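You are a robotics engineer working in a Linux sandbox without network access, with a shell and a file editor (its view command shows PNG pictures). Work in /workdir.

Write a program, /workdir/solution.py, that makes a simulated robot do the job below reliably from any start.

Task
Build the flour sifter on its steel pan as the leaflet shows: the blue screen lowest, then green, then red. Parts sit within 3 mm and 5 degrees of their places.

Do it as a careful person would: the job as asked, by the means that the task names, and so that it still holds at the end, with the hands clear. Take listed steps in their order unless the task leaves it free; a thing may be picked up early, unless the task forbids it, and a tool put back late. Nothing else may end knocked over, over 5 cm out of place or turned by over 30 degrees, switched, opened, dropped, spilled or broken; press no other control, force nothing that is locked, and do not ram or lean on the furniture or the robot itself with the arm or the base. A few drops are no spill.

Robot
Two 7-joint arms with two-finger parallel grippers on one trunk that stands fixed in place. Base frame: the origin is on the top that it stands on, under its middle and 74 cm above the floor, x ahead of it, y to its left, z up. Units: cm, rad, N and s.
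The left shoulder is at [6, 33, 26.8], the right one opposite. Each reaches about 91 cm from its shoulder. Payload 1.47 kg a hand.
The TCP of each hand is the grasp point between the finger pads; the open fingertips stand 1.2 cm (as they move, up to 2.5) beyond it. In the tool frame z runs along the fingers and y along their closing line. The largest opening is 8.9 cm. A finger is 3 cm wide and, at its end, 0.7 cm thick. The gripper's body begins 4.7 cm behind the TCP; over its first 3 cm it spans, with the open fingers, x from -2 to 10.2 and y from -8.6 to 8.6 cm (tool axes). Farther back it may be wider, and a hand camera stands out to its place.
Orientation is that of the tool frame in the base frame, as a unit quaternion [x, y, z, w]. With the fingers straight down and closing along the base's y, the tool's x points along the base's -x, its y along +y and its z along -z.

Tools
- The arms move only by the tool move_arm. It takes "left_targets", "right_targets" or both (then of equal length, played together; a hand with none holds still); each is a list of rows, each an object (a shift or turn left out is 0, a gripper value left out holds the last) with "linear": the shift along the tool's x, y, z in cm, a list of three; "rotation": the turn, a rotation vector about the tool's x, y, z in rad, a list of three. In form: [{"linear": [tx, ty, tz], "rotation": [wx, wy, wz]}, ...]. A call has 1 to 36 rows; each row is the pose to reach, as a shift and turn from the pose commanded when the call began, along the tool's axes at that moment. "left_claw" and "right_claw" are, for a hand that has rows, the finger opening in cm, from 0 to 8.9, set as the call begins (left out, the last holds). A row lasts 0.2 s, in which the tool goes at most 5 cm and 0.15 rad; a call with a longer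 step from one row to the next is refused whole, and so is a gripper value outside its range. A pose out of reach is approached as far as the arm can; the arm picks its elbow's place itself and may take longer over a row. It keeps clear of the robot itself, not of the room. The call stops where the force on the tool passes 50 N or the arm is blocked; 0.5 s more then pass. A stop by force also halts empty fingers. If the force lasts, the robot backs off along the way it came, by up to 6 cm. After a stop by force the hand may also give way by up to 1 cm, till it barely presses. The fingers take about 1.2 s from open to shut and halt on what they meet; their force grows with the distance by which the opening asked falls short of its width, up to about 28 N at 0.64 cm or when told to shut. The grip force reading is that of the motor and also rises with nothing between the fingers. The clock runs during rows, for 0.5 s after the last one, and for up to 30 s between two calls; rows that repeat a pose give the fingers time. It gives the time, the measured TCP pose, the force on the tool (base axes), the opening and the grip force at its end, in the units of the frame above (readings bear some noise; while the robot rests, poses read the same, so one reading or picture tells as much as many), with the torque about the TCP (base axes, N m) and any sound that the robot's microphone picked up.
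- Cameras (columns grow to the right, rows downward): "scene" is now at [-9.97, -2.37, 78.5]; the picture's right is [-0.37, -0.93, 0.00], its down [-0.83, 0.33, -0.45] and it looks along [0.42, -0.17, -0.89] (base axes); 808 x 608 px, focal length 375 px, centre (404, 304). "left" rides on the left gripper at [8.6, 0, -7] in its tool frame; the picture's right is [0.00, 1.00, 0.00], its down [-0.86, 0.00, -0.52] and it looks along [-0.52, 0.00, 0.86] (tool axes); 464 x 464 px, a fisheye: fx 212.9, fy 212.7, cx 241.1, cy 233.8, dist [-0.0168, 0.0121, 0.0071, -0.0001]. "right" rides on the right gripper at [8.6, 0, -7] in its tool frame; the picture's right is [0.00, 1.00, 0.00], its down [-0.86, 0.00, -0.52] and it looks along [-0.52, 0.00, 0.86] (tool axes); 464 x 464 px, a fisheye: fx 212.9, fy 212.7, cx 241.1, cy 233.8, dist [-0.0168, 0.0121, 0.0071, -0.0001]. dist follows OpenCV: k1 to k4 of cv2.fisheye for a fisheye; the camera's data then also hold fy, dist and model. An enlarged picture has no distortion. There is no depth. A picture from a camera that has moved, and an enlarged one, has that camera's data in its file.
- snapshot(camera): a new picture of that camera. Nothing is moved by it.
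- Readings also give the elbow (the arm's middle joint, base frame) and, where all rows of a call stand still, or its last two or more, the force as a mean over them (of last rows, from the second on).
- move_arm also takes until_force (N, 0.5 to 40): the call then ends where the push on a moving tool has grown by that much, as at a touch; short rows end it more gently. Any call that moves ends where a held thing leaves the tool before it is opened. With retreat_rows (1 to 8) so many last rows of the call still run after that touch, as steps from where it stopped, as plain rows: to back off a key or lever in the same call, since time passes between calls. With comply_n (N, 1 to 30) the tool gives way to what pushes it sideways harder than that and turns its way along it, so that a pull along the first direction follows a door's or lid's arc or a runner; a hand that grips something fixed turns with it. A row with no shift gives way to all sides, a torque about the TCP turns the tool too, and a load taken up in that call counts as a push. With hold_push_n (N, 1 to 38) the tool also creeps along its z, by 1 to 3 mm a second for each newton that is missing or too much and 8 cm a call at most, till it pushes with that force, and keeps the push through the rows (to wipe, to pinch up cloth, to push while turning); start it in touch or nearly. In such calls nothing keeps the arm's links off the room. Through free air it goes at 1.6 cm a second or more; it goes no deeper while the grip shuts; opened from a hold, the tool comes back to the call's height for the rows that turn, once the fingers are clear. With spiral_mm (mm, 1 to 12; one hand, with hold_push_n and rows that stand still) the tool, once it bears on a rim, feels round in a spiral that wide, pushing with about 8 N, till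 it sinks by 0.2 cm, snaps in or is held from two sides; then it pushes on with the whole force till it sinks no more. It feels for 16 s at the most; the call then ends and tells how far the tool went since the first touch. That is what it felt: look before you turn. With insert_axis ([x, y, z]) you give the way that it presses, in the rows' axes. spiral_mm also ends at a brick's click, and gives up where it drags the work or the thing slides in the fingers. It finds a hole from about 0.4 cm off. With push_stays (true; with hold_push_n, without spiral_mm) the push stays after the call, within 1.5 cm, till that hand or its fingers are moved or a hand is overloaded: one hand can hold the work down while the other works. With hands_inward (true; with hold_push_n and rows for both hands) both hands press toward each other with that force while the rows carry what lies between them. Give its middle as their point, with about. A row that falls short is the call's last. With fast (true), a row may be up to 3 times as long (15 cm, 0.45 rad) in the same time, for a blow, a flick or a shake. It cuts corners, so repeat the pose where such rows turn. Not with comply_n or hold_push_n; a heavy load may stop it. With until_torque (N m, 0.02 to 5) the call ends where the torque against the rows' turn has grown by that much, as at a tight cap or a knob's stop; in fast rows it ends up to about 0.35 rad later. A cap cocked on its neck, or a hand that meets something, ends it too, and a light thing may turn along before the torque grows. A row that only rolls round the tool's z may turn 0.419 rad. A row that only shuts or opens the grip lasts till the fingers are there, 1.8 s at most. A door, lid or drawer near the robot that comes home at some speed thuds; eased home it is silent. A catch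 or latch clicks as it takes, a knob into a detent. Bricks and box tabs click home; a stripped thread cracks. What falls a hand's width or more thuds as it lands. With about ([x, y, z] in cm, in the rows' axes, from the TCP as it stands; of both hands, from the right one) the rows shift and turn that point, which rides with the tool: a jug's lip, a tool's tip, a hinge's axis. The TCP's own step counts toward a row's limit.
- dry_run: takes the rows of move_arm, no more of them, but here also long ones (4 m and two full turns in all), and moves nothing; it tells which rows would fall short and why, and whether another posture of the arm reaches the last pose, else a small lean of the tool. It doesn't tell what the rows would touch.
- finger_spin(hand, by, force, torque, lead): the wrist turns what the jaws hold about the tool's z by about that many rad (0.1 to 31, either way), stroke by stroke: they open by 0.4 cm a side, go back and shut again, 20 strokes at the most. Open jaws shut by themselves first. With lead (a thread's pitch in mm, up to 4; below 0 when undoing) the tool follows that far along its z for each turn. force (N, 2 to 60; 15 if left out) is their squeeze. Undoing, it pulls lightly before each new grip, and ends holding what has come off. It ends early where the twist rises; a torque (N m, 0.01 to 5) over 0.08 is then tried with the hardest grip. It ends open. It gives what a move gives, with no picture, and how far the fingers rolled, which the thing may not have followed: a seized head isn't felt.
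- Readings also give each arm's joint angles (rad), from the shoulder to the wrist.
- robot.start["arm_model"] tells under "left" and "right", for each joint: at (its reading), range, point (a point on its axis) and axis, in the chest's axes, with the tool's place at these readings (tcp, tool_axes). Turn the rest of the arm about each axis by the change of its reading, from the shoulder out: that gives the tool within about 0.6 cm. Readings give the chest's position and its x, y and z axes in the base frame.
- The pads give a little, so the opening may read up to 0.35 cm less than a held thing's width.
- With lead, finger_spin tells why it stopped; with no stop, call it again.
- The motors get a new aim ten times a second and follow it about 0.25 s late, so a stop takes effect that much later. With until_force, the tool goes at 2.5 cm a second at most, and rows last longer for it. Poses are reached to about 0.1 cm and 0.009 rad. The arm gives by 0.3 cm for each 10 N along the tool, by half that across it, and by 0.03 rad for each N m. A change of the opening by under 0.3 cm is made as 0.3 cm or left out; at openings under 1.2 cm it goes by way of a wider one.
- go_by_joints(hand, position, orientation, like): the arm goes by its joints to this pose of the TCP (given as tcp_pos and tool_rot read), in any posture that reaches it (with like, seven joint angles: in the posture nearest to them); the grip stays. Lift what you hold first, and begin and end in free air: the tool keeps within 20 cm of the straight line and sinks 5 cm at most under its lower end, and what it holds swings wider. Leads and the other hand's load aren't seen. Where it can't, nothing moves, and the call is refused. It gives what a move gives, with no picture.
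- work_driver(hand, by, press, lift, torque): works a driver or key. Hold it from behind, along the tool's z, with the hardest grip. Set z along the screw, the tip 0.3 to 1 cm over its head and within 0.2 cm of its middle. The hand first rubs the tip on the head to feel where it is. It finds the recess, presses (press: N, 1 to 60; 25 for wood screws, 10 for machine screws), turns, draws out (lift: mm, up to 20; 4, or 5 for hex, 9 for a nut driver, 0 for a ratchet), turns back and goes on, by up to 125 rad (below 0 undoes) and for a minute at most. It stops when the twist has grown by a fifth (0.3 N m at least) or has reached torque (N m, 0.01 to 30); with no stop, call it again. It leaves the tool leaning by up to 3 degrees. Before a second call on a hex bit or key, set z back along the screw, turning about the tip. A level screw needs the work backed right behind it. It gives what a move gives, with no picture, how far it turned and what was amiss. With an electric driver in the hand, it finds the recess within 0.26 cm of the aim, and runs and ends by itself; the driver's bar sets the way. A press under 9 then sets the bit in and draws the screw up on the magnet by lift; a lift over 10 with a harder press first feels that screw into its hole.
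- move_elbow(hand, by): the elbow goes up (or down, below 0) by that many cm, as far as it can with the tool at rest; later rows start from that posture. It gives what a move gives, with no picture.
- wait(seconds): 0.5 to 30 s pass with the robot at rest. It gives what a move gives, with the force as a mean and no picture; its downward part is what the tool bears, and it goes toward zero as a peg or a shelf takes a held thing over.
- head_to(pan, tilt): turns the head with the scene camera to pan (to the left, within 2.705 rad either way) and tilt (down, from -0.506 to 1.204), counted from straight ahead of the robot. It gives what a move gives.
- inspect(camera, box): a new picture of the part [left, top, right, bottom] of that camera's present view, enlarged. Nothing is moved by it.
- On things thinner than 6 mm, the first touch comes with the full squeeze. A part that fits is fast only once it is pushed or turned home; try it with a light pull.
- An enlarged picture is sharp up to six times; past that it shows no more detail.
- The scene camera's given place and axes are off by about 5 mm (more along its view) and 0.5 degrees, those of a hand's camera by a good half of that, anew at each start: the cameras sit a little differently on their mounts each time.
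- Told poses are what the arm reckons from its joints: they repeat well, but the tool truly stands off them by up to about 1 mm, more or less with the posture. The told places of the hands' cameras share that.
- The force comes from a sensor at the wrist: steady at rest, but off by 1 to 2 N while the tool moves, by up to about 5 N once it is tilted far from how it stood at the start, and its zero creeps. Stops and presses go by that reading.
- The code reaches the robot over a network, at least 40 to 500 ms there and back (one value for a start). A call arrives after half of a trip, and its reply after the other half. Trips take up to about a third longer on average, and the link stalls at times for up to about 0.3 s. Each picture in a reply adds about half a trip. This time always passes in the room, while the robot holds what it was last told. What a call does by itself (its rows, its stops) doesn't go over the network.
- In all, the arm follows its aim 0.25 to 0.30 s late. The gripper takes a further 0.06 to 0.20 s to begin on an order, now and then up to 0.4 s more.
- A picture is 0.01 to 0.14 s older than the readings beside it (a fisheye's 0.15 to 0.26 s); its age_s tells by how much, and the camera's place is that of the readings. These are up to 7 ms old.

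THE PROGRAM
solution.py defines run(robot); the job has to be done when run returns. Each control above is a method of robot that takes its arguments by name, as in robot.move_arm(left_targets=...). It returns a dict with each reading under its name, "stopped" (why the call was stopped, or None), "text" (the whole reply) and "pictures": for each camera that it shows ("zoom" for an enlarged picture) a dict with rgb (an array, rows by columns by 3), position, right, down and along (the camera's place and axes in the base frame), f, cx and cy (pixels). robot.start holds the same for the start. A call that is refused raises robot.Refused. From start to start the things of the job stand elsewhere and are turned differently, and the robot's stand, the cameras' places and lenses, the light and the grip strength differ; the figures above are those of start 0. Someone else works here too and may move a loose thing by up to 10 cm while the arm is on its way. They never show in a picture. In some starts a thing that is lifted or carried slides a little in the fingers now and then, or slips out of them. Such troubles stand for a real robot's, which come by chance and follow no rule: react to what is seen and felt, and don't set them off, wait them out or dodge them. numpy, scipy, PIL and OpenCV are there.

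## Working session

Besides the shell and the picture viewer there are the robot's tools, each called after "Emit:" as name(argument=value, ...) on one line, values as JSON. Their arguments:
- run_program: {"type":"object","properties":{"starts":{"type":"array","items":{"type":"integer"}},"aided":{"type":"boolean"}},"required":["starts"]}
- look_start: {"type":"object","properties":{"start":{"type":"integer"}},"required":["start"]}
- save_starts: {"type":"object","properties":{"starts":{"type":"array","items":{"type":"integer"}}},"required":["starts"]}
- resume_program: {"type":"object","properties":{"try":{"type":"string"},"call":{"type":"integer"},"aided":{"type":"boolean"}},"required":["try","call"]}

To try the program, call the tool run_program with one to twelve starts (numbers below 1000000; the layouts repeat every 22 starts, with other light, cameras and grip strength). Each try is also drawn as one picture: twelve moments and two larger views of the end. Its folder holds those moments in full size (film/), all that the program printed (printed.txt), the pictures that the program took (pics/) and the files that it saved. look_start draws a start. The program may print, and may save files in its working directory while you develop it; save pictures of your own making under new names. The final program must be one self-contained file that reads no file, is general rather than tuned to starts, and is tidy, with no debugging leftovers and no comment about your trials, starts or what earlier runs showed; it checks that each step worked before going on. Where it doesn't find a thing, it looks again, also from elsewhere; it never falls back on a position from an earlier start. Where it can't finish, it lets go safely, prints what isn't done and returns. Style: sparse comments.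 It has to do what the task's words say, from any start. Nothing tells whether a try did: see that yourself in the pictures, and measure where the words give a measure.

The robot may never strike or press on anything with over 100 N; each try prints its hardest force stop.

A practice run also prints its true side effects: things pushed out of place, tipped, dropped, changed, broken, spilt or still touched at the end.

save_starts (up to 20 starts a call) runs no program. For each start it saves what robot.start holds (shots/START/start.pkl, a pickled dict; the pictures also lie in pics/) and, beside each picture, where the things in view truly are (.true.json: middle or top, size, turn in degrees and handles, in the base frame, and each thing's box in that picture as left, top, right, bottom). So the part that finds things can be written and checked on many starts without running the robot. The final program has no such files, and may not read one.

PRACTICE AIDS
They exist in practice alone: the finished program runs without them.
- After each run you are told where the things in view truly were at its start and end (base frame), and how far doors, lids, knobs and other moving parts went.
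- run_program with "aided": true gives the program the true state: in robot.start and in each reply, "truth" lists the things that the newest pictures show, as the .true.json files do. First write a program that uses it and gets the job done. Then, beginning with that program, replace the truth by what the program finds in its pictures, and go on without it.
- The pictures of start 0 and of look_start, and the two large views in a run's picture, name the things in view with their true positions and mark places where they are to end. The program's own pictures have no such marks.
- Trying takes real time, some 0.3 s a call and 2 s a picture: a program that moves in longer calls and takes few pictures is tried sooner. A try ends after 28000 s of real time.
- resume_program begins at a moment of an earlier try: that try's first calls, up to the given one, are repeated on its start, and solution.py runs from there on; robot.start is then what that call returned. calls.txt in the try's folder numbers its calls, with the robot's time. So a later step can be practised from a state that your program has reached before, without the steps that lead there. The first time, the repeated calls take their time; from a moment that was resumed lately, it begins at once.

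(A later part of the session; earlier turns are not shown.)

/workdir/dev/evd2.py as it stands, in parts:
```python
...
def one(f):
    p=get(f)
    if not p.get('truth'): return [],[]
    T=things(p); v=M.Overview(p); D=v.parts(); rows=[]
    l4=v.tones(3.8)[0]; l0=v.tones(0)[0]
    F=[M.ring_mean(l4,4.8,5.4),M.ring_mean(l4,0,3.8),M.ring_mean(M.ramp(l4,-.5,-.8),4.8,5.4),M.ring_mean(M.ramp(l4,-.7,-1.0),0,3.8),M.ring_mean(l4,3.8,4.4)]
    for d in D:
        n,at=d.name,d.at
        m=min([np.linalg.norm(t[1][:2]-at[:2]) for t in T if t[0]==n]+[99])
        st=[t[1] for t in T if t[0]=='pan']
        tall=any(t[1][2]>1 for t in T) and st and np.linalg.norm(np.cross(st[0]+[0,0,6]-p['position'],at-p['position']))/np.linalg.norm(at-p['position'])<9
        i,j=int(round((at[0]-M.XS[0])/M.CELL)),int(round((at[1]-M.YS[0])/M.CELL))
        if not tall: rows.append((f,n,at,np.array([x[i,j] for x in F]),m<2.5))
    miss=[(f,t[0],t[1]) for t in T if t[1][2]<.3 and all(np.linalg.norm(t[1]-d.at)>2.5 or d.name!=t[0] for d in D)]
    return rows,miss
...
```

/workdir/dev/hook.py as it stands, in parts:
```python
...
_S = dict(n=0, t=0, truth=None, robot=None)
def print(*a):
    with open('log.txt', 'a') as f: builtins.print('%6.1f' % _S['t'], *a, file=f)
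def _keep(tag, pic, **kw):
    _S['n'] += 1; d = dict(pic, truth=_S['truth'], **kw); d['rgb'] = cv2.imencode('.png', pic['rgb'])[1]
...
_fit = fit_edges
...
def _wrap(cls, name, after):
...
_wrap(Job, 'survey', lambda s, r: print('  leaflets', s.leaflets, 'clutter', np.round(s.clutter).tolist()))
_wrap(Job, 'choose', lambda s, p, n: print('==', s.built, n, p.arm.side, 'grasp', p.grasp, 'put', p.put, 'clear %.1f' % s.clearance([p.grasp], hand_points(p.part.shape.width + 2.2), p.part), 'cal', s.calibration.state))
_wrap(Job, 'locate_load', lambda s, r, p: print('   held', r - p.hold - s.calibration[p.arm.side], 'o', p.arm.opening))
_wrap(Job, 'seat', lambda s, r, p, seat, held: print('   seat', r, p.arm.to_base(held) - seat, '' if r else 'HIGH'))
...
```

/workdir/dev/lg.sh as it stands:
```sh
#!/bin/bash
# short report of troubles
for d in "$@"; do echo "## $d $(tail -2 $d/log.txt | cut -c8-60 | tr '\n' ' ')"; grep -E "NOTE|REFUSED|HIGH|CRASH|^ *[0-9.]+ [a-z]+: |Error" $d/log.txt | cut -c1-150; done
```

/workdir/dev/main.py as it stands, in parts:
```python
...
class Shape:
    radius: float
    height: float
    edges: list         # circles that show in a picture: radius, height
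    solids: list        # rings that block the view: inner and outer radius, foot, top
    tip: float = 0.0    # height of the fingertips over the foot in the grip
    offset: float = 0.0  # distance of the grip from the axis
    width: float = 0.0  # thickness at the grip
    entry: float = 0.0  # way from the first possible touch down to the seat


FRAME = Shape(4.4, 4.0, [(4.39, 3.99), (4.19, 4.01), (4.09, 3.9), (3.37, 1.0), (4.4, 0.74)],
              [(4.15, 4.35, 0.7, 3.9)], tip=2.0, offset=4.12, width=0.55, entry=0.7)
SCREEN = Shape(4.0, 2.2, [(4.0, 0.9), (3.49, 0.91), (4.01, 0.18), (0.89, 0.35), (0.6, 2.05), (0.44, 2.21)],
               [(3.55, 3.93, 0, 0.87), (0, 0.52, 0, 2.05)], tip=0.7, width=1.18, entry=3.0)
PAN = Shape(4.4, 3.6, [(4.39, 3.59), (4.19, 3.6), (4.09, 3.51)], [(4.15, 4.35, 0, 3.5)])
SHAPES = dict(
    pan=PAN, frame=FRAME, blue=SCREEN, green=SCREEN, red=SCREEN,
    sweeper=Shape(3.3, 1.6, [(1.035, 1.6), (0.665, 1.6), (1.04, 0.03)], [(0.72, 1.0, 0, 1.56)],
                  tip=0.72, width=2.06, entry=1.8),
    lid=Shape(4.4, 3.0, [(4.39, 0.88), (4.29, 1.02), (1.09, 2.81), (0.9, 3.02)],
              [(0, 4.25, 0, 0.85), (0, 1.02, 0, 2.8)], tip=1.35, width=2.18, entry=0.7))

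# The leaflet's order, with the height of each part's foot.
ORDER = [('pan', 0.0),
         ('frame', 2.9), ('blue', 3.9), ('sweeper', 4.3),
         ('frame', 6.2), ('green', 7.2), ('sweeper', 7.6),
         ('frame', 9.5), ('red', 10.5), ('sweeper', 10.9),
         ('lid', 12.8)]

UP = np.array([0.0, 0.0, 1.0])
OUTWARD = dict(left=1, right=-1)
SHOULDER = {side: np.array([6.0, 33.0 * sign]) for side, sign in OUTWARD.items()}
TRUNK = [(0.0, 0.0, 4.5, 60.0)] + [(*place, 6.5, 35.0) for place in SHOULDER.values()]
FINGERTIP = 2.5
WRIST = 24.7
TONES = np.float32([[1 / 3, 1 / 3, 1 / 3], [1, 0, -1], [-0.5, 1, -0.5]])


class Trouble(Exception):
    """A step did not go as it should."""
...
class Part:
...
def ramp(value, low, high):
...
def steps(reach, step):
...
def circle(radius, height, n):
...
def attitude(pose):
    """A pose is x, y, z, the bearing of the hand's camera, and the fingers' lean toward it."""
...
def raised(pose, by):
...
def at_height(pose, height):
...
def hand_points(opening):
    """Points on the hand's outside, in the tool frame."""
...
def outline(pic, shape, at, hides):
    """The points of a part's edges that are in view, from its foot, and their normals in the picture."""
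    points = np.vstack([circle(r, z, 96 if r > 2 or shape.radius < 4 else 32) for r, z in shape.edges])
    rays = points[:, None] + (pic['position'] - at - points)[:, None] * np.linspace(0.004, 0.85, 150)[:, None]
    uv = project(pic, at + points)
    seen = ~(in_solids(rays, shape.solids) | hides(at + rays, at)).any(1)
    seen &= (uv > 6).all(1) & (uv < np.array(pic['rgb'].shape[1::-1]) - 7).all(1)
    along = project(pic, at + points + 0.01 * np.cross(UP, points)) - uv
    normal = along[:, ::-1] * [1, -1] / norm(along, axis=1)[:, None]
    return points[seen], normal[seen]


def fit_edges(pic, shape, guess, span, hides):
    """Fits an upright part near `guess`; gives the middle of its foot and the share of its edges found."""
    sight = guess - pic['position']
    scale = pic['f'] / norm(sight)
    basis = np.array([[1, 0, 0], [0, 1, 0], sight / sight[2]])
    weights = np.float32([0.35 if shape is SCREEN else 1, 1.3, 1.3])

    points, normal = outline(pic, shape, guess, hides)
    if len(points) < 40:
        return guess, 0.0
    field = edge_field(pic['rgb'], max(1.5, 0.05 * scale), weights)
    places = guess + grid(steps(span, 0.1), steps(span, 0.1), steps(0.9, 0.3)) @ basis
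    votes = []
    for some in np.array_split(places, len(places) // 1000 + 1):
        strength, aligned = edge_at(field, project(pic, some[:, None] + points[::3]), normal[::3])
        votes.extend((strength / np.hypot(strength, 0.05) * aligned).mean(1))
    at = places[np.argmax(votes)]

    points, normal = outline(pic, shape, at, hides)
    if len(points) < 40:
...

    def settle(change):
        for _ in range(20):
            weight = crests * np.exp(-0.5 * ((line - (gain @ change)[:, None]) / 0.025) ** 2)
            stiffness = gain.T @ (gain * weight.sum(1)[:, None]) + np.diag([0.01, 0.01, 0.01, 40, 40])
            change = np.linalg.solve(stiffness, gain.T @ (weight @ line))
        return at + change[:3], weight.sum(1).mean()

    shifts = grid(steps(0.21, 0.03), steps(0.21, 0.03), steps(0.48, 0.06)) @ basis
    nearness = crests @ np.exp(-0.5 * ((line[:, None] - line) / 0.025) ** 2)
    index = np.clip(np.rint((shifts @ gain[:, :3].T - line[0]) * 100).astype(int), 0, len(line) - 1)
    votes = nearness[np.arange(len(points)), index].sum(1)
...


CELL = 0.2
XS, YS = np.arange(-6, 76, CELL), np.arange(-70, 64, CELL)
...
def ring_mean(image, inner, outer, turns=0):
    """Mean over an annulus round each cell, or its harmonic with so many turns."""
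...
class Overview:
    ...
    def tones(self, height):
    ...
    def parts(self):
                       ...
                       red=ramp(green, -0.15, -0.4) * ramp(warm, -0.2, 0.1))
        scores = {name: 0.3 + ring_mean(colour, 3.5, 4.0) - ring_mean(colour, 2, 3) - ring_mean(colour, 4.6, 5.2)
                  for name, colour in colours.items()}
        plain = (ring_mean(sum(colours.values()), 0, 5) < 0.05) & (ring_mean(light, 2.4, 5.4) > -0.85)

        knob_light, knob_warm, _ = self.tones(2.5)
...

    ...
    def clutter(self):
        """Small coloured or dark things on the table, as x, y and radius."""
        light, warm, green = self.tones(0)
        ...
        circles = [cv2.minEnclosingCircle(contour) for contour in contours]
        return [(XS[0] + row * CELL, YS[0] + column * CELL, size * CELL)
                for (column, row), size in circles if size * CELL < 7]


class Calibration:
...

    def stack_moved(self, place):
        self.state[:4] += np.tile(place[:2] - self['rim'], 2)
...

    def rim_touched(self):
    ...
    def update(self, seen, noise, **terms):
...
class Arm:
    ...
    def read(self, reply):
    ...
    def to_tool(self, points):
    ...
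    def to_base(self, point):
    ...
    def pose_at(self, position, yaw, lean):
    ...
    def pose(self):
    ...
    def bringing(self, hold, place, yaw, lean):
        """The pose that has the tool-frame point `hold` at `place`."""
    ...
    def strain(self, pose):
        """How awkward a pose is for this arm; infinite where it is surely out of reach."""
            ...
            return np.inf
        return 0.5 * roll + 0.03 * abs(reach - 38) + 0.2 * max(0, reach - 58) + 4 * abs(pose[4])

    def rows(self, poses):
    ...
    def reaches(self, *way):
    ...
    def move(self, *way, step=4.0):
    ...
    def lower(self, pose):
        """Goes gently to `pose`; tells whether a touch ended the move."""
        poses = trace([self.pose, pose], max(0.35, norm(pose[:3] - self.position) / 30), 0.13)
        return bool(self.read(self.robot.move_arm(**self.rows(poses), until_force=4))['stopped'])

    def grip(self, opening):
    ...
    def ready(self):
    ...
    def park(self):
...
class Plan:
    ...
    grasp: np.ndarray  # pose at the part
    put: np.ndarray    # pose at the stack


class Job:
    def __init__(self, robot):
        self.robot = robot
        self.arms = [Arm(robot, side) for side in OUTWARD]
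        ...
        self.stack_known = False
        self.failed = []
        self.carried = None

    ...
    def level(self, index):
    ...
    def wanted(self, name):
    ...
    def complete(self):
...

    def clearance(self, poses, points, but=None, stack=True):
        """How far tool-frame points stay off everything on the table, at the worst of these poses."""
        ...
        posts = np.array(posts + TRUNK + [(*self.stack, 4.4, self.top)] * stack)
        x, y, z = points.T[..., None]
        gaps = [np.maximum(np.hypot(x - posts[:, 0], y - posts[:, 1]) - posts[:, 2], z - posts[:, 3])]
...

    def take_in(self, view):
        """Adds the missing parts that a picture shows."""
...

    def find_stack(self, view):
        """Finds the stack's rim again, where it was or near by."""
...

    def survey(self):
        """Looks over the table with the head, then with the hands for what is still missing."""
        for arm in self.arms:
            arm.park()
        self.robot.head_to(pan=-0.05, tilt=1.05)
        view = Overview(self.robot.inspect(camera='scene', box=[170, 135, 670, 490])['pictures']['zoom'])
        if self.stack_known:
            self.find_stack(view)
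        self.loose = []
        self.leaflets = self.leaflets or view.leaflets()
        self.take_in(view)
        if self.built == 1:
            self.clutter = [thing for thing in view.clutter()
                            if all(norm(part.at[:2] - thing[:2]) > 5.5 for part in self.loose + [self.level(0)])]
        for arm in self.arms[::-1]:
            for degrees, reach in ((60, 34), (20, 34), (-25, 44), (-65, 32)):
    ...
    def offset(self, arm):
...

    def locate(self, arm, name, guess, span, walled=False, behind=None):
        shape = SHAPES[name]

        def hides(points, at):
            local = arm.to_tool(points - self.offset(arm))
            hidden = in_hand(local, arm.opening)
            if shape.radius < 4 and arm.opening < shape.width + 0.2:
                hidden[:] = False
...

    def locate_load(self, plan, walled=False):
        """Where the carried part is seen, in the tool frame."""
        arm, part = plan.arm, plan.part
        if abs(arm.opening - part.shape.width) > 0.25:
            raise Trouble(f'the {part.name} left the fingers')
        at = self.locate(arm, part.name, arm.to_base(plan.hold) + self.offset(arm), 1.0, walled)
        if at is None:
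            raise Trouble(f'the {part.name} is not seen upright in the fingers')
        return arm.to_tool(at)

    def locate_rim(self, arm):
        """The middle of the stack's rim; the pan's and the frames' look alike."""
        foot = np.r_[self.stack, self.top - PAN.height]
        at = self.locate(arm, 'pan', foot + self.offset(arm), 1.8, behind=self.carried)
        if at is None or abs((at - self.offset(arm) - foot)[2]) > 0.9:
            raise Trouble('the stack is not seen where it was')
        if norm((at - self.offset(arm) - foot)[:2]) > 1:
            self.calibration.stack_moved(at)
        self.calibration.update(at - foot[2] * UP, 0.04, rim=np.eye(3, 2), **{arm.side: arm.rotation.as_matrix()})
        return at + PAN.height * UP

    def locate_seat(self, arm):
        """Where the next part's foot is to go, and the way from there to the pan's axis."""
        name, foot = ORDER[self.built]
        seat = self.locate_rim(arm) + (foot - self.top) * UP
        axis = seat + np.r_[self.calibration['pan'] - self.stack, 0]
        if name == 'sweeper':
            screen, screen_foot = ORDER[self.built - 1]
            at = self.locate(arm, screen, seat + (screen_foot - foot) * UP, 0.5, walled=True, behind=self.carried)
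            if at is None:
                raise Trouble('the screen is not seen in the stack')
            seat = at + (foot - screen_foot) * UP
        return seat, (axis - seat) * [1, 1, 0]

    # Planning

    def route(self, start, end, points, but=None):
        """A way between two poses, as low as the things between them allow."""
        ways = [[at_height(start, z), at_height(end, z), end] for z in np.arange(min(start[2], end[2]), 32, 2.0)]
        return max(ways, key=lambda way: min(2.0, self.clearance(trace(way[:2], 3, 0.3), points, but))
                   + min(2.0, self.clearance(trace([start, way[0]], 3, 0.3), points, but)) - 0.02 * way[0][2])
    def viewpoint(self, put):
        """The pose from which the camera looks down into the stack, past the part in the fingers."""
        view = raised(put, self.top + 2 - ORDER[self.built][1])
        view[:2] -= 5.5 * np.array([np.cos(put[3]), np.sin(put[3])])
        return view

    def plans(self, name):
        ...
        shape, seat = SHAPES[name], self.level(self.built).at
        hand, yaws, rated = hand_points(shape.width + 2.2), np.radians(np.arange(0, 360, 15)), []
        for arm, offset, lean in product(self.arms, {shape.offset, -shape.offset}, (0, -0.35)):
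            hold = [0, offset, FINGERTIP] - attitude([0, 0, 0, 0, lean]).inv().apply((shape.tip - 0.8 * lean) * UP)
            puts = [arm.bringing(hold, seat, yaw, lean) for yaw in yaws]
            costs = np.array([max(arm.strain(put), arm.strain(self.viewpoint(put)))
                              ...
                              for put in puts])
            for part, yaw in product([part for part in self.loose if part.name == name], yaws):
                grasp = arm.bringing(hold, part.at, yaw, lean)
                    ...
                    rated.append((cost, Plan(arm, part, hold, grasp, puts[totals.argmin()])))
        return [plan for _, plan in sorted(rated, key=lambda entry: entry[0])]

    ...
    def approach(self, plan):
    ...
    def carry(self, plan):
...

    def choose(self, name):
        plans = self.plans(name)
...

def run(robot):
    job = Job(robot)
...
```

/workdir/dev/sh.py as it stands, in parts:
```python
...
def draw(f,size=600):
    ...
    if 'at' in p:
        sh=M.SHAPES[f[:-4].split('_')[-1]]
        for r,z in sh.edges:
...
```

View /workdir/m.png

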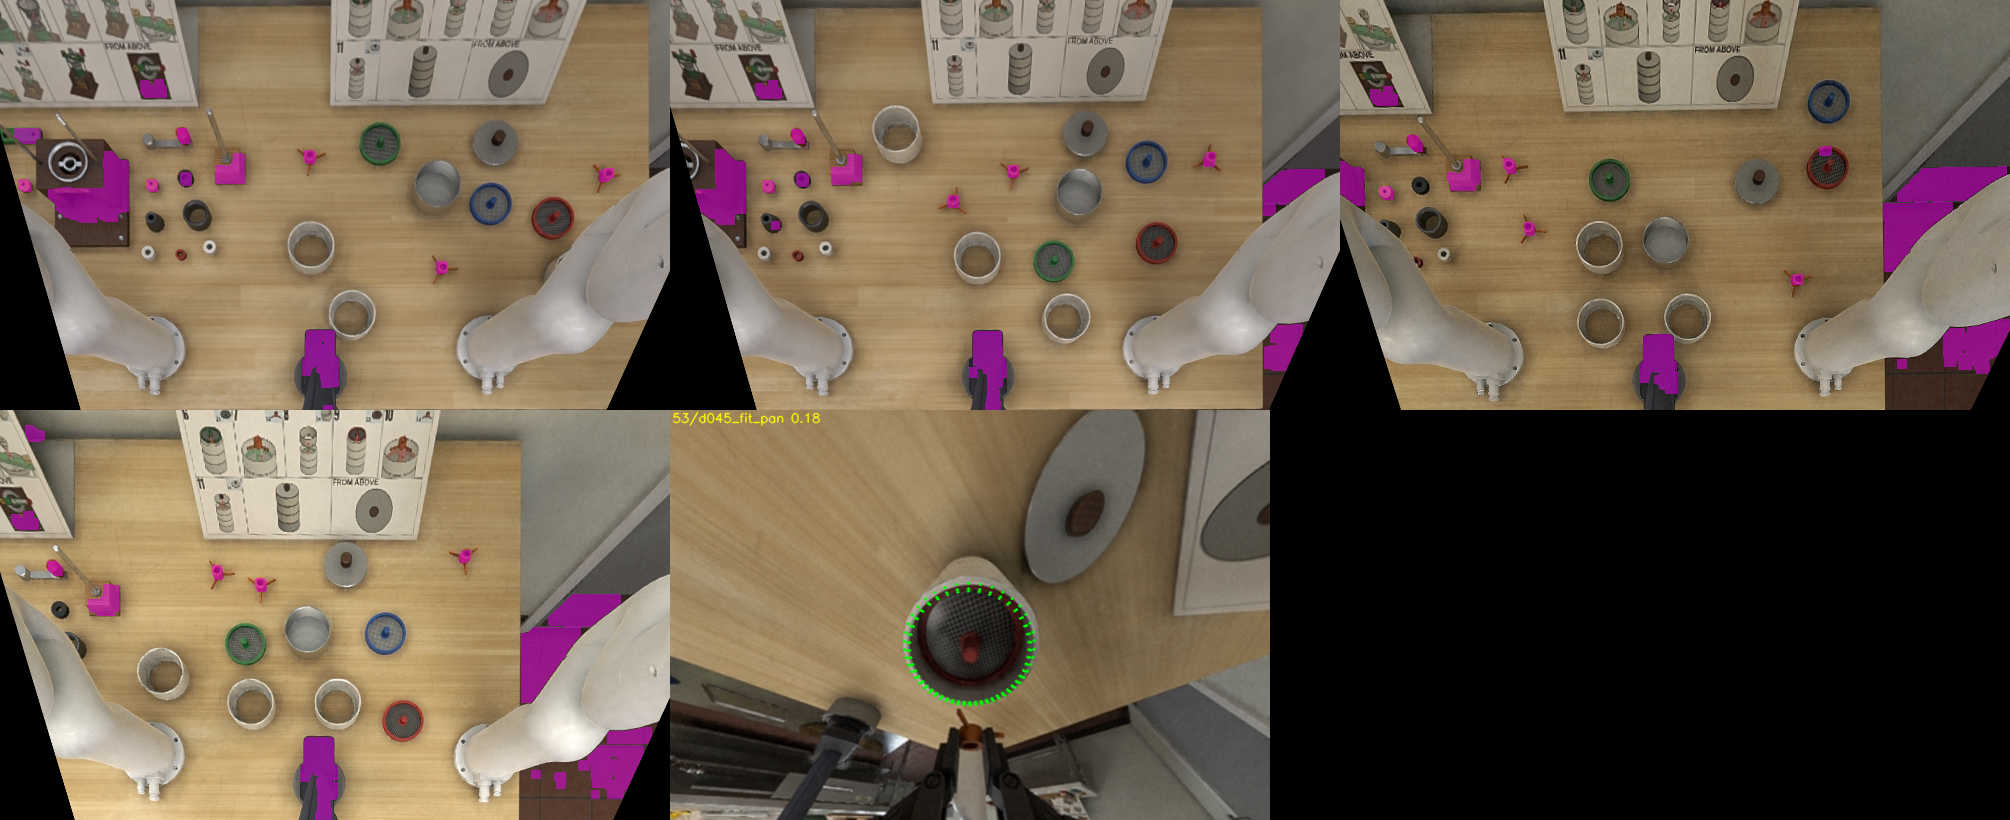

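```bash
cd /workdir && python - <<'E'
import glob,re,numpy as np
np.set_printoptions(precision=3,suppress=True,linewidth=200)
S={}
for f in glob.glob('runs/014*/err.txt'):
    for l in open(f):
        a=l.split(); e=np.array(a[3:],float)
        if np.abs(e[:2]).max()<.3: S.setdefault((a[0],a[2],a[1]),[]).append(e)
for k in sorted(S): print(k,len(S[k]),np.mean(S[k],0),np.std(S[k],0))
for f in sorted(glob.glob('runs/014*/log.txt')):
    L=[(np.array(a.split(),float),np.array(b.split(),float)) for a,b in re.findall(r'drift \[(.*?)\] true \[(.*?)\]',open(f).read())]
    e=np.array([a-b for a,b in L]); print(f[5:16],e.mean(0),e.std(0),'last',L[-1][0],L[-1][1],'max',np.abs([a for a,b in L]).max(0))
E
grep -E "==|drift|seat" runs/014_start62/log.txt | cut -c8-60 | sed 's/grasp.*//' | tail -16
```

```text
('lower', 'False', 'left') 20 [ 0.015  0.005 -0.017] [0.035 0.034 0.038]
('lower', 'False', 'right') 38 [ 0.02  -0.012  0.079] [0.039 0.036 0.546]
('lower', 'True', 'left') 20 [0.041 0.012 0.576] [0.021 0.033 0.048]
('lower', 'True', 'right') 37 [ 0.04  -0.008  0.546] [0.033 0.03  0.046]
('move', 'False', 'left') 135 [-0.004 -0.007  0.007] [0.055 0.048 0.05 ]
('move', 'False', 'right') 228 [-0.008  0.007  0.01 ] [0.054 0.049 0.047]
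014_start53 [0.003 0.031] [0.035 0.049] last [0.07 0.  ] [0. 0.] max [0.12 0.07]
014_start62 [ 0.001 -0.027] [0.03  0.025] last [0.13 0.09] [0.1 0.1] max [0.14 0.1 ]
014_start64 [0.002 0.054] [0.034 0.027] last [ 0.09 -0.04] [ 0.1 -0.1] max [0.09 0.09]
014_start65 [-0.027  0.058] [0.012 0.041] last [ 0.07 -0.  ] [0.1 0. ] max [0.1  0.04]
014_start66 [-0.014 -0.084] [0.021 0.028] last [0.09 0.05] [0.1 0.1] max [0.11 0.06]
014_start67 [-0.02   0.059] [0.035 0.019] last [0.09 0.06] [0.1 0. ] max [0.09 0.07]
   drift [0.11 0.07] true [0.1 0.1]
== 7 frame left 
   drift [0.12 0.06] true [0.1 0.1]
   seat True [ 0.05 -0.03  0.02] 
   drift [0.14 0.05] true [0.1 0.1]
== 8 red right 
   drift [0.14 0.03] true [0.1 0.1]
   seat True [ 0.07  0.02 -0.06] 
   drift [0.13 0.08] true [0.1 0.1]
== 9 sweeper right 
   drift [0.14 0.09] true [0.1 0.1]
   seat True [-0.04  0.   -0.09] 
   drift [0.12 0.1 ] true [0.1 0.1]
== 10 lid right 
   drift [0.13 0.09] true [0.1 0.1]
   seat True [ 0.03  0.02 -0.02] 
```

```bash
cd /workdir/dev && python - <<'E'
s=open('main.py').read()
def rep(a,b,n=1):
    global s
    assert s.count(a)==n,(a,s.count(a)); s=s.replace(a,b)
def between(a,b,new):
    global s
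    i=s.index(a); j=s.index(b,i); s=s[:i]+new+s[j:]
between('PAN = Shape(','UP = np','''PAN = Shape(4.4, 3.6, [(4.39, 3.59), (4.19, 3.6), (4.09, 3.51)], [(4.15, 4.35, 0, 3.5)])
SWEEPER = Shape(3.3, 1.6, [(1.035, 1.6), (0.665, 1.6), (1.04, 0.03)], [(0.72, 1.0, 0, 1.56)],
                tip=0.72, width=2.06, entry=1.8)
LID = Shape(4.4, 3.0, [(4.39, 0.88), (4.29, 1.02), (1.09, 2.81), (0.9, 3.02)],
            [(0, 4.25, 0, 0.85), (0, 1.02, 0, 2.8)], tip=1.35, width=2.18, entry=0.7)
SHAPES = {'pan': PAN, 'frame': FRAME, 'sweeper': SWEEPER, 'lid': LID,
          'blue screen': SCREEN, 'green screen': SCREEN, 'red screen': SCREEN}

# The leaflet's order, with the height of each part's foot.
ORDER = [('pan', 0.0),
         ('frame', 2.9), ('blue screen', 3.9), ('sweeper', 4.3),
         ('frame', 6.2), ('green screen', 7.2), ('sweeper', 7.6),
         ('frame', 9.5), ('red screen', 10.5), ('sweeper', 10.9),
         ('lid', 12.8)]

''')
rep("WRIST = 24.7\n","WRIST = 24.7\nCREEP = 0.05  # of the hand away from its shoulder, as it comes down on something\n")
rep("96 if r > 2 or shape.radius < 4 else 32","96 if r > 2 or shape is SWEEPER else 32")
rep("def fit_edges(pic, shape, guess, span, hides):","def fit_edges(pic, shape, guess, span, depth, hides):")
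rep("steps(span, 0.1), steps(0.9, 0.3))","steps(span, 0.1), steps(max(depth - 0.3, 0), 0.3))")
rep("steps(0.48, 0.06))","steps(min(depth, 0.48), 0.06))")
rep("""        scores = {name: 0.3 + ring_mean(colour, 3.5, 4.0) - ring_mean(colour, 2, 3) - ring_mean(colour, 4.6, 5.2)
                  for name, colour in colours.items()}
        plain = (ring_mean(sum(colours.values()), 0, 5) < 0.05) & (ring_mean(light, 2.4, 5.4) > -0.85)
""","""        scores = {f'{name} screen': 0.3 + ring_mean(tint, 3.5, 4.0) - ring_mean(tint, 2, 3) - ring_mean(tint, 4.6, 5.2)
                  for name, tint in colours.items()}
        plain = (ring_mean(sum(colours.values()), 0, 5) < 0.05) & (ring_mean(light, 2.4, 5.4) > -0.85)
        plain &= ring_mean(ramp(self.tones(3.8)[0], -0.5, -0.8), 4.8, 5.4) < 0.42
""")
rep('"""Small coloured or dark things on the table, as x, y and radius."""','"""Coloured or dark things on the table, as x, y and radius."""')
rep("""        return [(XS[0] + row * CELL, YS[0] + column * CELL, size * CELL)
                for (column, row), size in circles if size * CELL < 7]""","""        return [(XS[0] + row * CELL, YS[0] + column * CELL, size * CELL) for (column, row), size in circles]""")
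rep("return 0.5 * roll + 0.03 * abs(reach - 38) + 0.2 * max(0, reach - 58) + 4 * abs(pose[4])",
    "return 0.5 * roll + 0.03 * abs(reach - 38) + max(0, 22 - reach, 0.2 * (reach - 58)) + 4 * abs(pose[4])")
rep("""        return bool(self.read(self.robot.move_arm(**self.rows(poses), until_force=4))['stopped'])
""","""        touched = bool(self.read(self.robot.move_arm(**self.rows(poses), until_force=4))['stopped'])
        if not touched and norm(self.position - pose[:3]) > 0.4:
            raise Trouble(f'{self.side} arm: fell short')
        return touched
""")
rep("""        self.failed = []
""","""        self.failed = []   # plans that went wrong
        self.ghosts = []   # parts that a close look did not confirm
""")
between("    def clearance(","        x, y, z = points.T",'''    def on_stack(self, part):
        return norm(part.at[:2] - self.stack) < 4.4

    def clearance(self, poses, points, but=None, stack=True):
        """How far tool-frame points stay off everything on the table, at the worst of these poses."""
        points = np.vstack([pose[:3] + attitude(pose).apply(points) for pose in poses])
        posts = [(*part.at[:2], part.shape.radius, part.at[2] + part.shape.height)
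                 for part in self.loose if part is not but]
        posts += [(*thing, 22.0) for thing in self.clutter]
        posts = np.array(posts + TRUNK + [(*self.stack, 4.4, self.top)] * stack)
''')
between("    def take_in(","    def find_stack(",'''    def behind_stack(self, place, eye):
        sight = np.linspace(place, place + (eye[:2] - place) * self.top / eye[2], 20)
        return self.stack_known and norm(sight - self.stack, axis=1).min() < 4.5

    def take_in(self, view):
        """Adds the missing parts that a picture shows."""
        for part in view.parts():
            if self.leaflets:
                foot, spans = self.leaflets
                if part.at[0] > foot and any(low - 3 < part.at[1] < high + 3 for low, high in spans):
                    continue
            if (self.behind_stack(part.at[:2], view.pic['position'])
                    or any(norm(part.at - other.at) < 4 for other in self.loose)
                    or sum(norm(part.at - other.at) < 2.5 for other in self.ghosts) > 1):
                continue
            if part.name == 'pan' and not self.stack_known:
                self.calibration.stack_moved(part.at)
                self.stack_known = True
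            elif self.wanted(part.name) > 0:
                self.loose.append(part)
        self.clutter = [thing for thing in self.clutter if thing[2] > 5.5 or all(
            norm(part.at[:2] - thing[:2]) > 5.5 for part in self.loose + [self.level(0)])]

''')
rep("""        self.take_in(view)
        if self.built == 1:
            self.clutter = [thing for thing in view.clutter()
                            if all(norm(part.at[:2] - thing[:2]) > 5.5 for part in self.loose + [self.level(0)])]
""","""        self.clutter = [thing for thing in view.clutter() if not self.behind_stack(thing[:2], view.pic['position'])]
        self.take_in(view)
""")
rep("""            arm.park()

    # Measuring""","""            arm.park()
        if not self.complete():
            self.ghosts = []

    # Measuring""")
rep("def locate(self, arm, name, guess, span, walled=False, behind=None):\n        shape = SHAPES[name]\n\n","def locate(self, arm, shape, guess, span, depth=1.2, walled=False, behind=None):\n")
rep("if shape.radius < 4 and arm.opening","if shape is SWEEPER and arm.opening")
rep("shape, guess, span, hides)\n        return at if score > (0.45 if name == 'sweeper' else 0.33) else None","shape, guess, span, depth, hides)\n        return at if score > (0.45 if shape is SWEEPER else 0.33) else None")
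between("    def locate_load(","    # Planning",'''    def locate_load(self, plan, walled=False):
        """Where the carried part is seen, in the tool frame."""
        arm, part = plan.arm, plan.part
        plan.check_grip()
        at = self.locate(arm, part.shape, arm.to_base(plan.hold) + self.offset(arm), 1.0, walled=walled)
        if at is None:
            raise Trouble(f'the {part.name} is not seen upright in the fingers')
        return arm.to_tool(at)

    def locate_rim(self, arm):
        """The middle of the stack's rim; the pan's and the frames' look alike."""
        foot = np.r_[self.stack, self.top - PAN.height]
        guess = foot + self.offset(arm)
        at = self.locate(arm, PAN, guess, 1.8, 0.18, behind=self.carried)
        if at is None:
            raise Trouble('the stack is not seen where it was')
        if norm((at - guess)[:2]) > 0.6 + 3 * self.calibration.doubt(arm.side):
            self.calibration.stack_moved(at)
        self.calibration.update(at - foot[2] * UP, 0.04, rim=np.eye(3, 2), **{arm.side: arm.rotation.as_matrix()})
        return at + PAN.height * UP

    def locate_seat(self, arm):
        """Where the next part's foot is to go, and the way from there to the pan's axis."""
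        name, foot = ORDER[self.built]
        seat = self.locate_rim(arm) + (foot - self.top) * UP
        axis = seat + np.r_[self.calibration['pan'] - self.stack, 0]
        if name == 'sweeper':
            step = (foot - ORDER[self.built - 1][1]) * UP
            screen = self.locate(arm, SCREEN, seat - step, 0.4, 0.18, walled=True, behind=self.carried)
            if screen is None:
                raise Trouble('the screen is not seen in the stack')
            seat = screen + step
        return seat, (axis - seat) * [1, 1, 0]

    def sits(self, arm, seat):
        """Whether the next part is seen home at `seat`."""
        shape = self.level(self.built).shape
        at = self.locate(arm, shape, seat, 1.0, walled=shape.inside)
        return at is not None and norm(at - seat) < (0.9 if shape is SWEEPER else 0.3)

''')
rep('''    entry: float = 0.0  # way from the first possible touch down to the seat
''','''    entry: float = 0.0  # way from the first possible touch down to the seat

    @property
    def inside(self):
        """Whether it goes into a frame, not onto it."""
        return self.radius < 4.1
''')
rep('''    def stack_moved(self''','''    def doubt(self, name):
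        return np.sqrt(np.diag(self.cover)[self.COLUMNS[name]].max())

    def stack_moved(self''')
rep('''    put: np.ndarray    # pose at the stack
''','''    put: np.ndarray    # pose at the stack

    def check_grip(self):
        if abs(self.arm.opening - self.part.shape.width) > 0.25:
            raise Trouble(f'the {self.part.name} is not between the fingers')
''')
rep("""        view = raised(put, self.top + 2 - ORDER[self.built][1])
        view[:2] -= 5.5 * np.array([np.cos(put[3]), np.sin(put[3])])
""","""        yaw, lean = put[3:]
        view = raised(put, self.top + 2 - 10 * lean - ORDER[self.built][1])
        view[:2] -= (5.5 - 4 * lean) * np.array([np.cos(yaw), np.sin(yaw)])
""")
rep("""        hand, yaws, rated = hand_points(shape.width + 2.2), np.radians(np.arange(0, 360, 15)), []
""","""        parts = [part for part in self.loose if part.name == name]
        parts = [part for part in parts if self.on_stack(part)] or parts
        hand, rated = hand_points(shape.width + 2.2), []
""")
rep("for yaw in yaws]","for yaw in YAWS]")
between("            for part, yaw in product([part","        return [plan for _, plan in sorted",'''            for part, yaw in product(parts, YAWS):
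                grasp = arm.bringing(hold, part.at, yaw, lean)
                totals = costs + [0.3 * abs(put[3] - grasp[3]) for put in puts] + arm.strain(grasp)
                room = self.clearance([grasp], hand, part, not self.on_stack(part))
                if np.isfinite(totals.min()) and room > -0.3:
                    cost = totals.min() - 2 * min(3, room) - 0.5 * (arm.outward < 100)
                    cost += sum(2 * np.exp(-(old.grasp[3] - grasp[3]) ** 2) + 1 for old in self.failed
                                if old.arm is arm and norm(old.part.at - part.at) < 3)
                    rated.append((cost, Plan(arm, part, hold, grasp, puts[totals.argmin()])))
''')
rep("FINGERTIP = 2.5\n","YAWS = np.radians(np.arange(0, 360, 15))\nFINGERTIP = 2.5\n")
between("    def choose(","def run(robot)",'''    def call_up(self, arm):
        for other in self.arms:
            if other is not arm:
                other.park()
        arm.ready()

    def choose(self, name):
        plans = self.plans(name)
        for arm in dict.fromkeys(plan.arm for plan in plans):
            self.call_up(arm)
            for plan in [plan for plan in plans if plan.arm is arm][:12]:
                if arm.reaches(*self.approach(plan), plan.grasp, *self.carry(plan), raised(plan.put, 5), plan.put):
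                    return plan
        raise Trouble(f'no {name} is found within reach')

    # The steps

    def pick(self, plan):
        arm, part, shape = plan.arm, plan.part, plan.part.shape
        arm.grip(shape.width + (1.2 if self.on_stack(part) else 2.2))
        arm.move(*self.approach(plan))
        at = self.locate(arm, shape, part.at + self.offset(arm), 2.0, walled=shape.inside and self.on_stack(part))
        if at is None:
            self.ghosts.append(part)
            raise Trouble(f'the {part.name} is not where it was')
        self.calibration.update(at[2:] - part.at[2], 0.1, **{arm.side: arm.rotation.as_matrix()[2:]})
        part.at = at - self.offset(arm)
        plan.grasp = arm.bringing(plan.hold, part.at, *plan.grasp[3:])
        over = raised(plan.grasp, shape.height - shape.tip + 1.5)
        if not arm.reaches(over, plan.grasp):
            raise Trouble(f'the {part.name} is out of reach from this side')
        arm.move(over)
        if arm.lower(plan.grasp):
            raise Trouble(f'the fingers met something on the way down to the {part.name}')
        arm.grip(0)
        plan.check_grip()
        self.carried = plan

    def seat(self, plan, seat, held):
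        """Lowers the part till it bears; tells whether it went home."""
        arm, shape = plan.arm, plan.part.shape
        put = arm.bringing(held, seat, *plan.put[3:])
        spoke = put[:2] - SHOULDER[arm.side]
        put[:2] -= CREEP * spoke / norm(spoke)
        hover = raised(put, shape.entry + 0.9)
        arm.move(at_height(put, max(arm.position[2], hover[2])), hover)
        touched = arm.lower(raised(put, -0.6))
        plan.check_grip()
        if touched and (arm.to_base(held) - seat)[2] > 0.33 * shape.entry:
            held = self.locate_load(plan, shape.inside)  # it may have slid in the fingers
        return touched and (arm.to_base(held) - seat)[2] < 0.4 * shape.entry

    def place(self, plan):
        arm, part = plan.arm, plan.part
        arm.move(*self.carry(plan))
        for attempt in range(4):
            seat, inward = self.locate_seat(arm)
            held = self.locate_load(plan)
            if attempt == 0:
                centred = slice(0 if part.shape is FRAME else 1, 2)
                self.calibration.update((held - plan.hold)[centred], 0.2, **{arm.side: np.eye(3)[centred]})
            # The joints have play: aim toward the pan's axis, so that it doesn't add up.
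            nudge = circle(0.1, 0, 3)[attempt - 1] if attempt else inward * 0.1 / max(norm(inward), 0.1)
            self.calibration.rim_touched()
            if self.seat(plan, seat + nudge, held):
                break
            view = self.viewpoint(plan.put)
            arm.move(at_height(arm.pose, view[2]), view)
        else:
            raise Trouble(f'the {part.name} does not go home')
        arm.grip(part.shape.width + 1.0)
        self.carried = None
        self.loose.remove(part)
        arm.move(at_height(arm.pose, self.checking_height(arm.pose[4])))
        if not self.sits(arm, seat):
            raise Trouble(f'the {part.name} does not sit in its place')
        self.built += 1
        if self.built < len(ORDER):
            self.locate_rim(arm)

    def checking_height(self, lean):
        part = self.level(self.built)
        return max(self.top, part.at[2] + part.shape.height) + FINGERTIP + 5 - 10 * lean

    def check_stack(self):
        """Looks whether the next part is on the stack already, home or lying loose."""
        part, hand = self.level(self.built), hand_points(4.4)
        views = [(arm, arm.pose_at(np.r_[self.stack, self.checking_height(0)], yaw, 0))
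                 for arm, yaw in product(self.arms, YAWS)]
        arm, view = min(views, key=lambda v: v[0].strain(v[1]) - 2 * min(3, self.clearance([v[1]], hand)))
        self.call_up(arm)
        arm.move(*self.route(arm.pose, view, hand))
        for rise in (0, part.shape.entry):
            at = self.locate(arm, part.shape, part.at + self.offset(arm) + rise * UP, 2.0, walled=part.shape.inside)
            if at is not None:
                at -= self.offset(arm)
                if (at - part.at)[2] < 0.35 * part.shape.entry and norm((at - part.at)[:2]) < 0.6:
                    self.built += 1
                else:
                    self.loose.append(Part(part.name, at))
                return

    def set_down(self, plan):
        """Takes the carried part back to where it stood."""
        arm = plan.arm
        try:
            arm.move(at_height(arm.pose, max(arm.position[2], self.viewpoint(plan.put)[2])), *self.carry(plan)[-2::-1])
        except Trouble as trouble:
            print(trouble)
        if arm.opening > 0.25:
            arm.lower(at_height(arm.pose, plan.grasp[2] - 0.6))

    def let_go(self):
        if self.carried:
            self.carried.arm.grip(0)
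            if self.carried.arm.opening > 0.25:
                self.set_down(self.carried)
            self.carried = None
        for arm in self.arms:
            if arm.opening < 2.4 and arm.position[2] < 29:
                arm.grip(arm.opening + 1.2)
            arm.rise()

    def take_stock(self):
        self.let_go()
        self.survey()
        if not self.stack_known:
            raise Trouble('the pan is not found')
        if self.wanted(ORDER[self.built][0]) > 0:
            self.check_stack()

    def add_part(self):
        plan = self.choose(ORDER[self.built][0])
        self.failed.append(plan)
        self.pick(plan)
        self.place(plan)
        self.failed = []

    def withdraw(self):
        self.let_go()
        for arm in self.arms:
            arm.park()

    def succeeds(self, step):
        try:
            step()
        except (Trouble, self.robot.Refused) as trouble:
            print(trouble)
            return False
        return True

    def build(self):
        in_order, setbacks = False, [0] * len(ORDER)
        while self.built < len(ORDER) and setbacks[self.built] < 8:
            index = self.built
            in_order = self.succeeds(self.add_part if in_order else self.take_stock)
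            setbacks[index] += not in_order
        if not any(self.succeeds(self.withdraw) for _ in range(3)):
            print('The hands could not be taken clear.')


''')
open('main.py','w').write(s)
h=open('hook.py').read()
h=h.replace("def fit_edges(pic, shape, guess, span, hides):\n    at, sc = _fit(pic, shape, guess, span, hides); name = [k for k in SHAPES if SHAPES[k] is shape][0]","def fit_edges(pic, shape, guess, span, depth, hides):\n    at, sc = _fit(pic, shape, guess, span, depth, hides); name = [k for k in SHAPES if SHAPES[k] is shape][0].split()[0]")
h=h.replace("def print(*a):\n","def print(*a):\n    if isinstance(a[0], Exception): a = ('TROUBLE', *a)\n")
h=h.replace("'cal', s.calibration.state))","))").replace("_wrap(Job, 'locate_load', lambda s, r, p:","_wrap(Job, 'locate_load', lambda s, r, p, *_:")
open('hook.py','w').write(h)
t=open('sh.py').read().replace("M.SHAPES[f[:-4].split('_')[-1]]","{k.split()[0]:v for k,v in M.SHAPES.items()}[f[:-4].split('_')[-1]]"); open('sh.py','w').write(t)
t=open('lg.sh').read().replace("^ *[0-9.]+ [a-z]+: ","TROUBLE"); open('lg.sh','w').write(t)
t=open('evd2.py').read().replace("n,at=d.name,d.at","n,at=d.name.split()[0],d.at").replace("d.name!=t[0]","d.name.split()[0]!=t[0]"); open('evd2.py','w').write(t)
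E
cat main.py hook.py > ../solution.py; python -c "import main"; python evd2.py | cut -c1-250 | head -8
```

```text
206 73.22314095497131
blue 112 miss 25 FP []
green 114 miss 69 FP []
red 126 miss 73 FP []
sweeper 343 miss 250 FP []
lid 144 miss 63 FP [('0#scene', array([44., 50.])), ('16#scene', array([ 40., -44.])), ('22#scene', array([43., 51.]))]
frame 273 miss 346 FP [('21#right', array([20.,  6.]), array([-0.68, -0.24,  0.29,  0.01, -0.27]))]
pan 103 miss 117 FP [('15#right', array([ 46., -11.]))]
```

Emit:
run_program(starts=[66,53,88,110])

```text
start 66: the program ran to its end; ended at 329 s after 229 calls; force stops 0; side effects: none; picture: runs/015_start66/film.png
truly, at the start (base frame, cm): sifter pan middle [36.4, -22.3, 1.8], turned -92.0 degrees; sieve frame middle [11.9, -6.0, 2.0], turned -95.0 degrees; fine screen middle [34.2, -33.4, 1.1], turned -4.0 degrees; sweeper middle [43.8, 2.6, 0.8], turned 51.0 degrees; sieve frame middle [19.4, -48.2, 2.0], turned 2.0 degrees; medium screen middle [46.1, -11.7, 1.1], turned -91.0 degrees; sweeper middle [38.8, -55.5, 0.8], turned 158.0 degrees; sieve frame middle [24.8, 1.8, 2.0], turned 161.0 degrees; coarse screen middle [31.4, -45.6, 1.1], turned -91.0 degrees; sweeper middle [22.2, -23.4, 0.8], turned 32.0 degrees; sifter lid middle [46.0, -34.3, 1.5], turned -66.0 degrees; spindle middle [41.5, 17.8, 8.1], turned -90.0 degrees; flour sifter leaflet middle [63.4, -23.0, 13.3], turned -90.0 degrees; spindle holder middle [41.5, 17.8, 1.5], turned -90.0 degrees; ring burr middle [31.8, 24.0, 1.2], turned -90.0 degrees; setting ring middle [39.5, 26.5, 0.5], turned -90.0 degrees
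truly, at the end (base frame, cm): sifter pan middle [36.4, -22.2, 1.8], turned -91.0 degrees; sieve frame middle [36.4, -22.2, 8.2], turned -140.0 degrees; fine screen middle [36.3, -22.3, 5.0], turned -35.0 degrees; sweeper middle [37.0, -21.8, 8.4], turned 31.0 degrees; sieve frame middle [36.4, -22.2, 11.5], turned 45.0 degrees; medium screen middle [36.4, -22.2, 8.3], turned -92.0 degrees; sweeper middle [35.7, -22.7, 5.1], turned -145.0 degrees; sieve frame middle [36.3, -22.2, 4.9], turned 130.0 degrees; coarse screen middle [36.5, -22.2, 11.6], turned -44.0 degrees; sweeper middle [37.0, -21.6, 11.7], turned 47.0 degrees; sifter lid middle [36.4, -22.2, 14.3], turned -47.0 degrees

start 53: the program ran to its end; ended at 400 s after 241 calls; force stops 0; side effects: none; picture: runs/015_start53/film.png
truly, at the start (base frame, cm): sifter pan middle [35.2, -4.0, 1.8], turned -88.0 degrees; sieve frame middle [21.3, 0.8, 2.0], turned -154.0 degrees; fine screen middle [47.4, -26.3, 1.1], turned -180.0 degrees; sweeper middle [46.0, 26.1, 0.8], turned -96.0 degrees; sieve frame middle [20.7, -11.5, 2.0], turned 85.0 degrees; medium screen middle [35.1, 13.9, 1.1], turned -98.0 degrees; sweeper middle [32.5, -14.5, 0.8], turned -58.0 degrees; sieve frame middle [23.2, 26.5, 2.0], turned 97.0 degrees; coarse screen middle [27.7, -35.8, 1.1], turned -70.0 degrees; sweeper middle [47.2, 11.0, 0.8], turned -140.0 degrees; sifter lid middle [46.6, -5.9, 1.5], turned 177.0 degrees; flour sifter leaflet middle [63.4, -3.0, 13.3], turned -90.0 degrees; light switch rocker middle [73.4, -55.0, 45.3], turned to 7.0 degrees (shut -7.0, open 7.0); spindle middle [41.5, 37.8, 8.1], turned -90.0 degrees; spindle holder middle [41.5, 37.8, 1.5], turned -90.0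 degrees
truly, at the end (base frame, cm): sifter pan middle [35.2, -4.0, 1.8], turned -88.0 degrees; sieve frame middle [35.2, -4.0, 4.9], turned -166.0 degrees; fine screen middle [35.3, -4.0, 5.0], turned -180.0 degrees; sweeper middle [34.8, -4.7, 8.4], turned -112.0 degrees; sieve frame middle [35.2, -4.0, 8.2], turned 98.0 degrees; medium screen middle [35.2, -4.0, 8.3], turned -113.0 degrees; sweeper middle [36.0, -4.0, 11.7], turned 4.0 degrees; sieve frame middle [35.2, -4.0, 11.5], turned 98.0 degrees; coarse screen middle [35.2, -4.1, 11.6], turned -28.0 degrees; sweeper middle [34.8, -4.4, 5.1], turned -141.0 degrees; sifter lid middle [35.2, -4.0, 14.3], turned 177.0 degrees
truly, parts that move: light switch rocker turns from -7 (shut) to 7 (open) degrees: 7 at the start, 7 to 7 on the way, 7 at the end

start 88: the program ran to its end; ended at 354 s after 210 calls; force stops 0; side effects: none; picture: runs/015_start88/film.png
truly, at the start (base frame, cm): sifter pan middle [36.4, -22.3, 1.8], turned -92.0 degrees; sieve frame middle [11.9, -6.0, 2.0], turned -95.0 degrees; fine screen middle [34.2, -33.4, 1.1], turned -4.0 degrees; sweeper middle [43.8, 2.6, 0.8], turned 51.0 degrees; sieve frame middle [19.4, -48.2, 2.0], turned 2.0 degrees; medium screen middle [46.1, -11.7, 1.1], turned -91.0 degrees; sweeper middle [38.8, -55.5, 0.8], turned 158.0 degrees; sieve frame middle [24.8, 1.8, 2.0], turned 161.0 degrees; coarse screen middle [31.4, -45.6, 1.1], turned -91.0 degrees; sweeper middle [22.2, -23.4, 0.8], turned 32.0 degrees; sifter lid middle [46.0, -34.3, 1.5], turned -66.0 degrees; spindle middle [41.5, 17.8, 8.1], turned -90.0 degrees; flour sifter leaflet middle [63.4, -23.0, 13.3], turned -90.0 degrees; spindle holder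 middle [41.5, 17.8, 1.5], turned -90.0 degrees; ring burr middle [31.8, 24.0, 1.2], turned -90.0 degrees; setting ring middle [39.5, 26.5, 0.5], turned -90.0 degrees
truly, at the end (base frame, cm): sifter pan middle [36.4, -22.3, 1.8], turned -92.0 degrees; sieve frame middle [36.4, -22.2, 8.2], turned -138.0 degrees; fine screen middle [36.4, -22.2, 5.0], turned -19.0 degrees; sweeper middle [36.9, -21.8, 8.4], turned 36.0 degrees; sieve frame middle [36.4, -22.2, 11.5], turned 46.0 degrees; medium screen middle [36.4, -22.2, 8.3], turned -106.0 degrees; sweeper middle [35.7, -22.5, 5.1], turned -158.0 degrees; sieve frame middle [36.4, -22.3, 4.9], turned 130.0 degrees; coarse screen middle [36.4, -22.2, 11.6], turned -46.0 degrees; sweeper middle [37.0, -21.7, 11.7], turned 47.0 degrees; sifter lid middle [36.4, -22.2, 14.3], turned -51.0 degrees

start 110: the program ran to its end; ended at 322 s after 212 calls; force stops 0; side effects: none; picture: runs/015_start110/film.png
truly, at the start (base frame, cm): sifter pan middle [36.4, -22.2, 1.8], turned -92.0 degrees; sieve frame middle [11.9, -6.0, 2.0], turned -95.0 degrees; fine screen middle [34.2, -33.4, 1.1], turned -4.0 degrees; sweeper middle [43.8, 2.6, 0.8], turned 51.0 degrees; sieve frame middle [19.4, -48.1, 2.0], turned 2.0 degrees; medium screen middle [46.1, -11.7, 1.1], turned -91.0 degrees; sweeper middle [38.8, -55.5, 0.8], turned 158.0 degrees; sieve frame middle [24.8, 1.8, 2.0], turned 161.0 degrees; coarse screen middle [31.4, -45.6, 1.1], turned -91.0 degrees; sweeper middle [22.2, -23.4, 0.8], turned 32.0 degrees; sifter lid middle [46.0, -34.2, 1.5], turned -66.0 degrees; flour sifter leaflet middle [63.4, -23.0, 13.3], turned -90.0 degrees; spindle middle [41.5, 17.8, 8.1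], turned -90.0 degrees; spindle holder middle [41.5, 17.8, 1.5], turned -90.0 degrees; ring burr middle [31.8, 24.0, 1.2], turned -90.0 degrees
truly, at the end (base frame, cm): sifter pan middle [36.4, -22.2, 1.8], turned -92.0 degrees; sieve frame middle [36.5, -22.1, 8.2], turned -157.0 degrees; fine screen middle [36.5, -22.1, 5.0], turned -34.0 degrees; sweeper middle [37.1, -21.8, 8.4], turned 35.0 degrees; sieve frame middle [36.5, -22.1, 11.5], turned 31.0 degrees; medium screen middle [36.5, -22.1, 8.3], turned -91.0 degrees; sweeper middle [35.7, -22.4, 5.1], turned -157.0 degrees; sieve frame middle [36.5, -22.2, 4.9], turned 133.0 degrees; coarse screen middle [36.6, -22.1, 11.6], turned -61.0 degrees; sweeper middle [37.1, -21.6, 11.7], turned 47.0 degrees; sifter lid middle [36.5, -22.2, 14.3], turned -21.0 degrees
```

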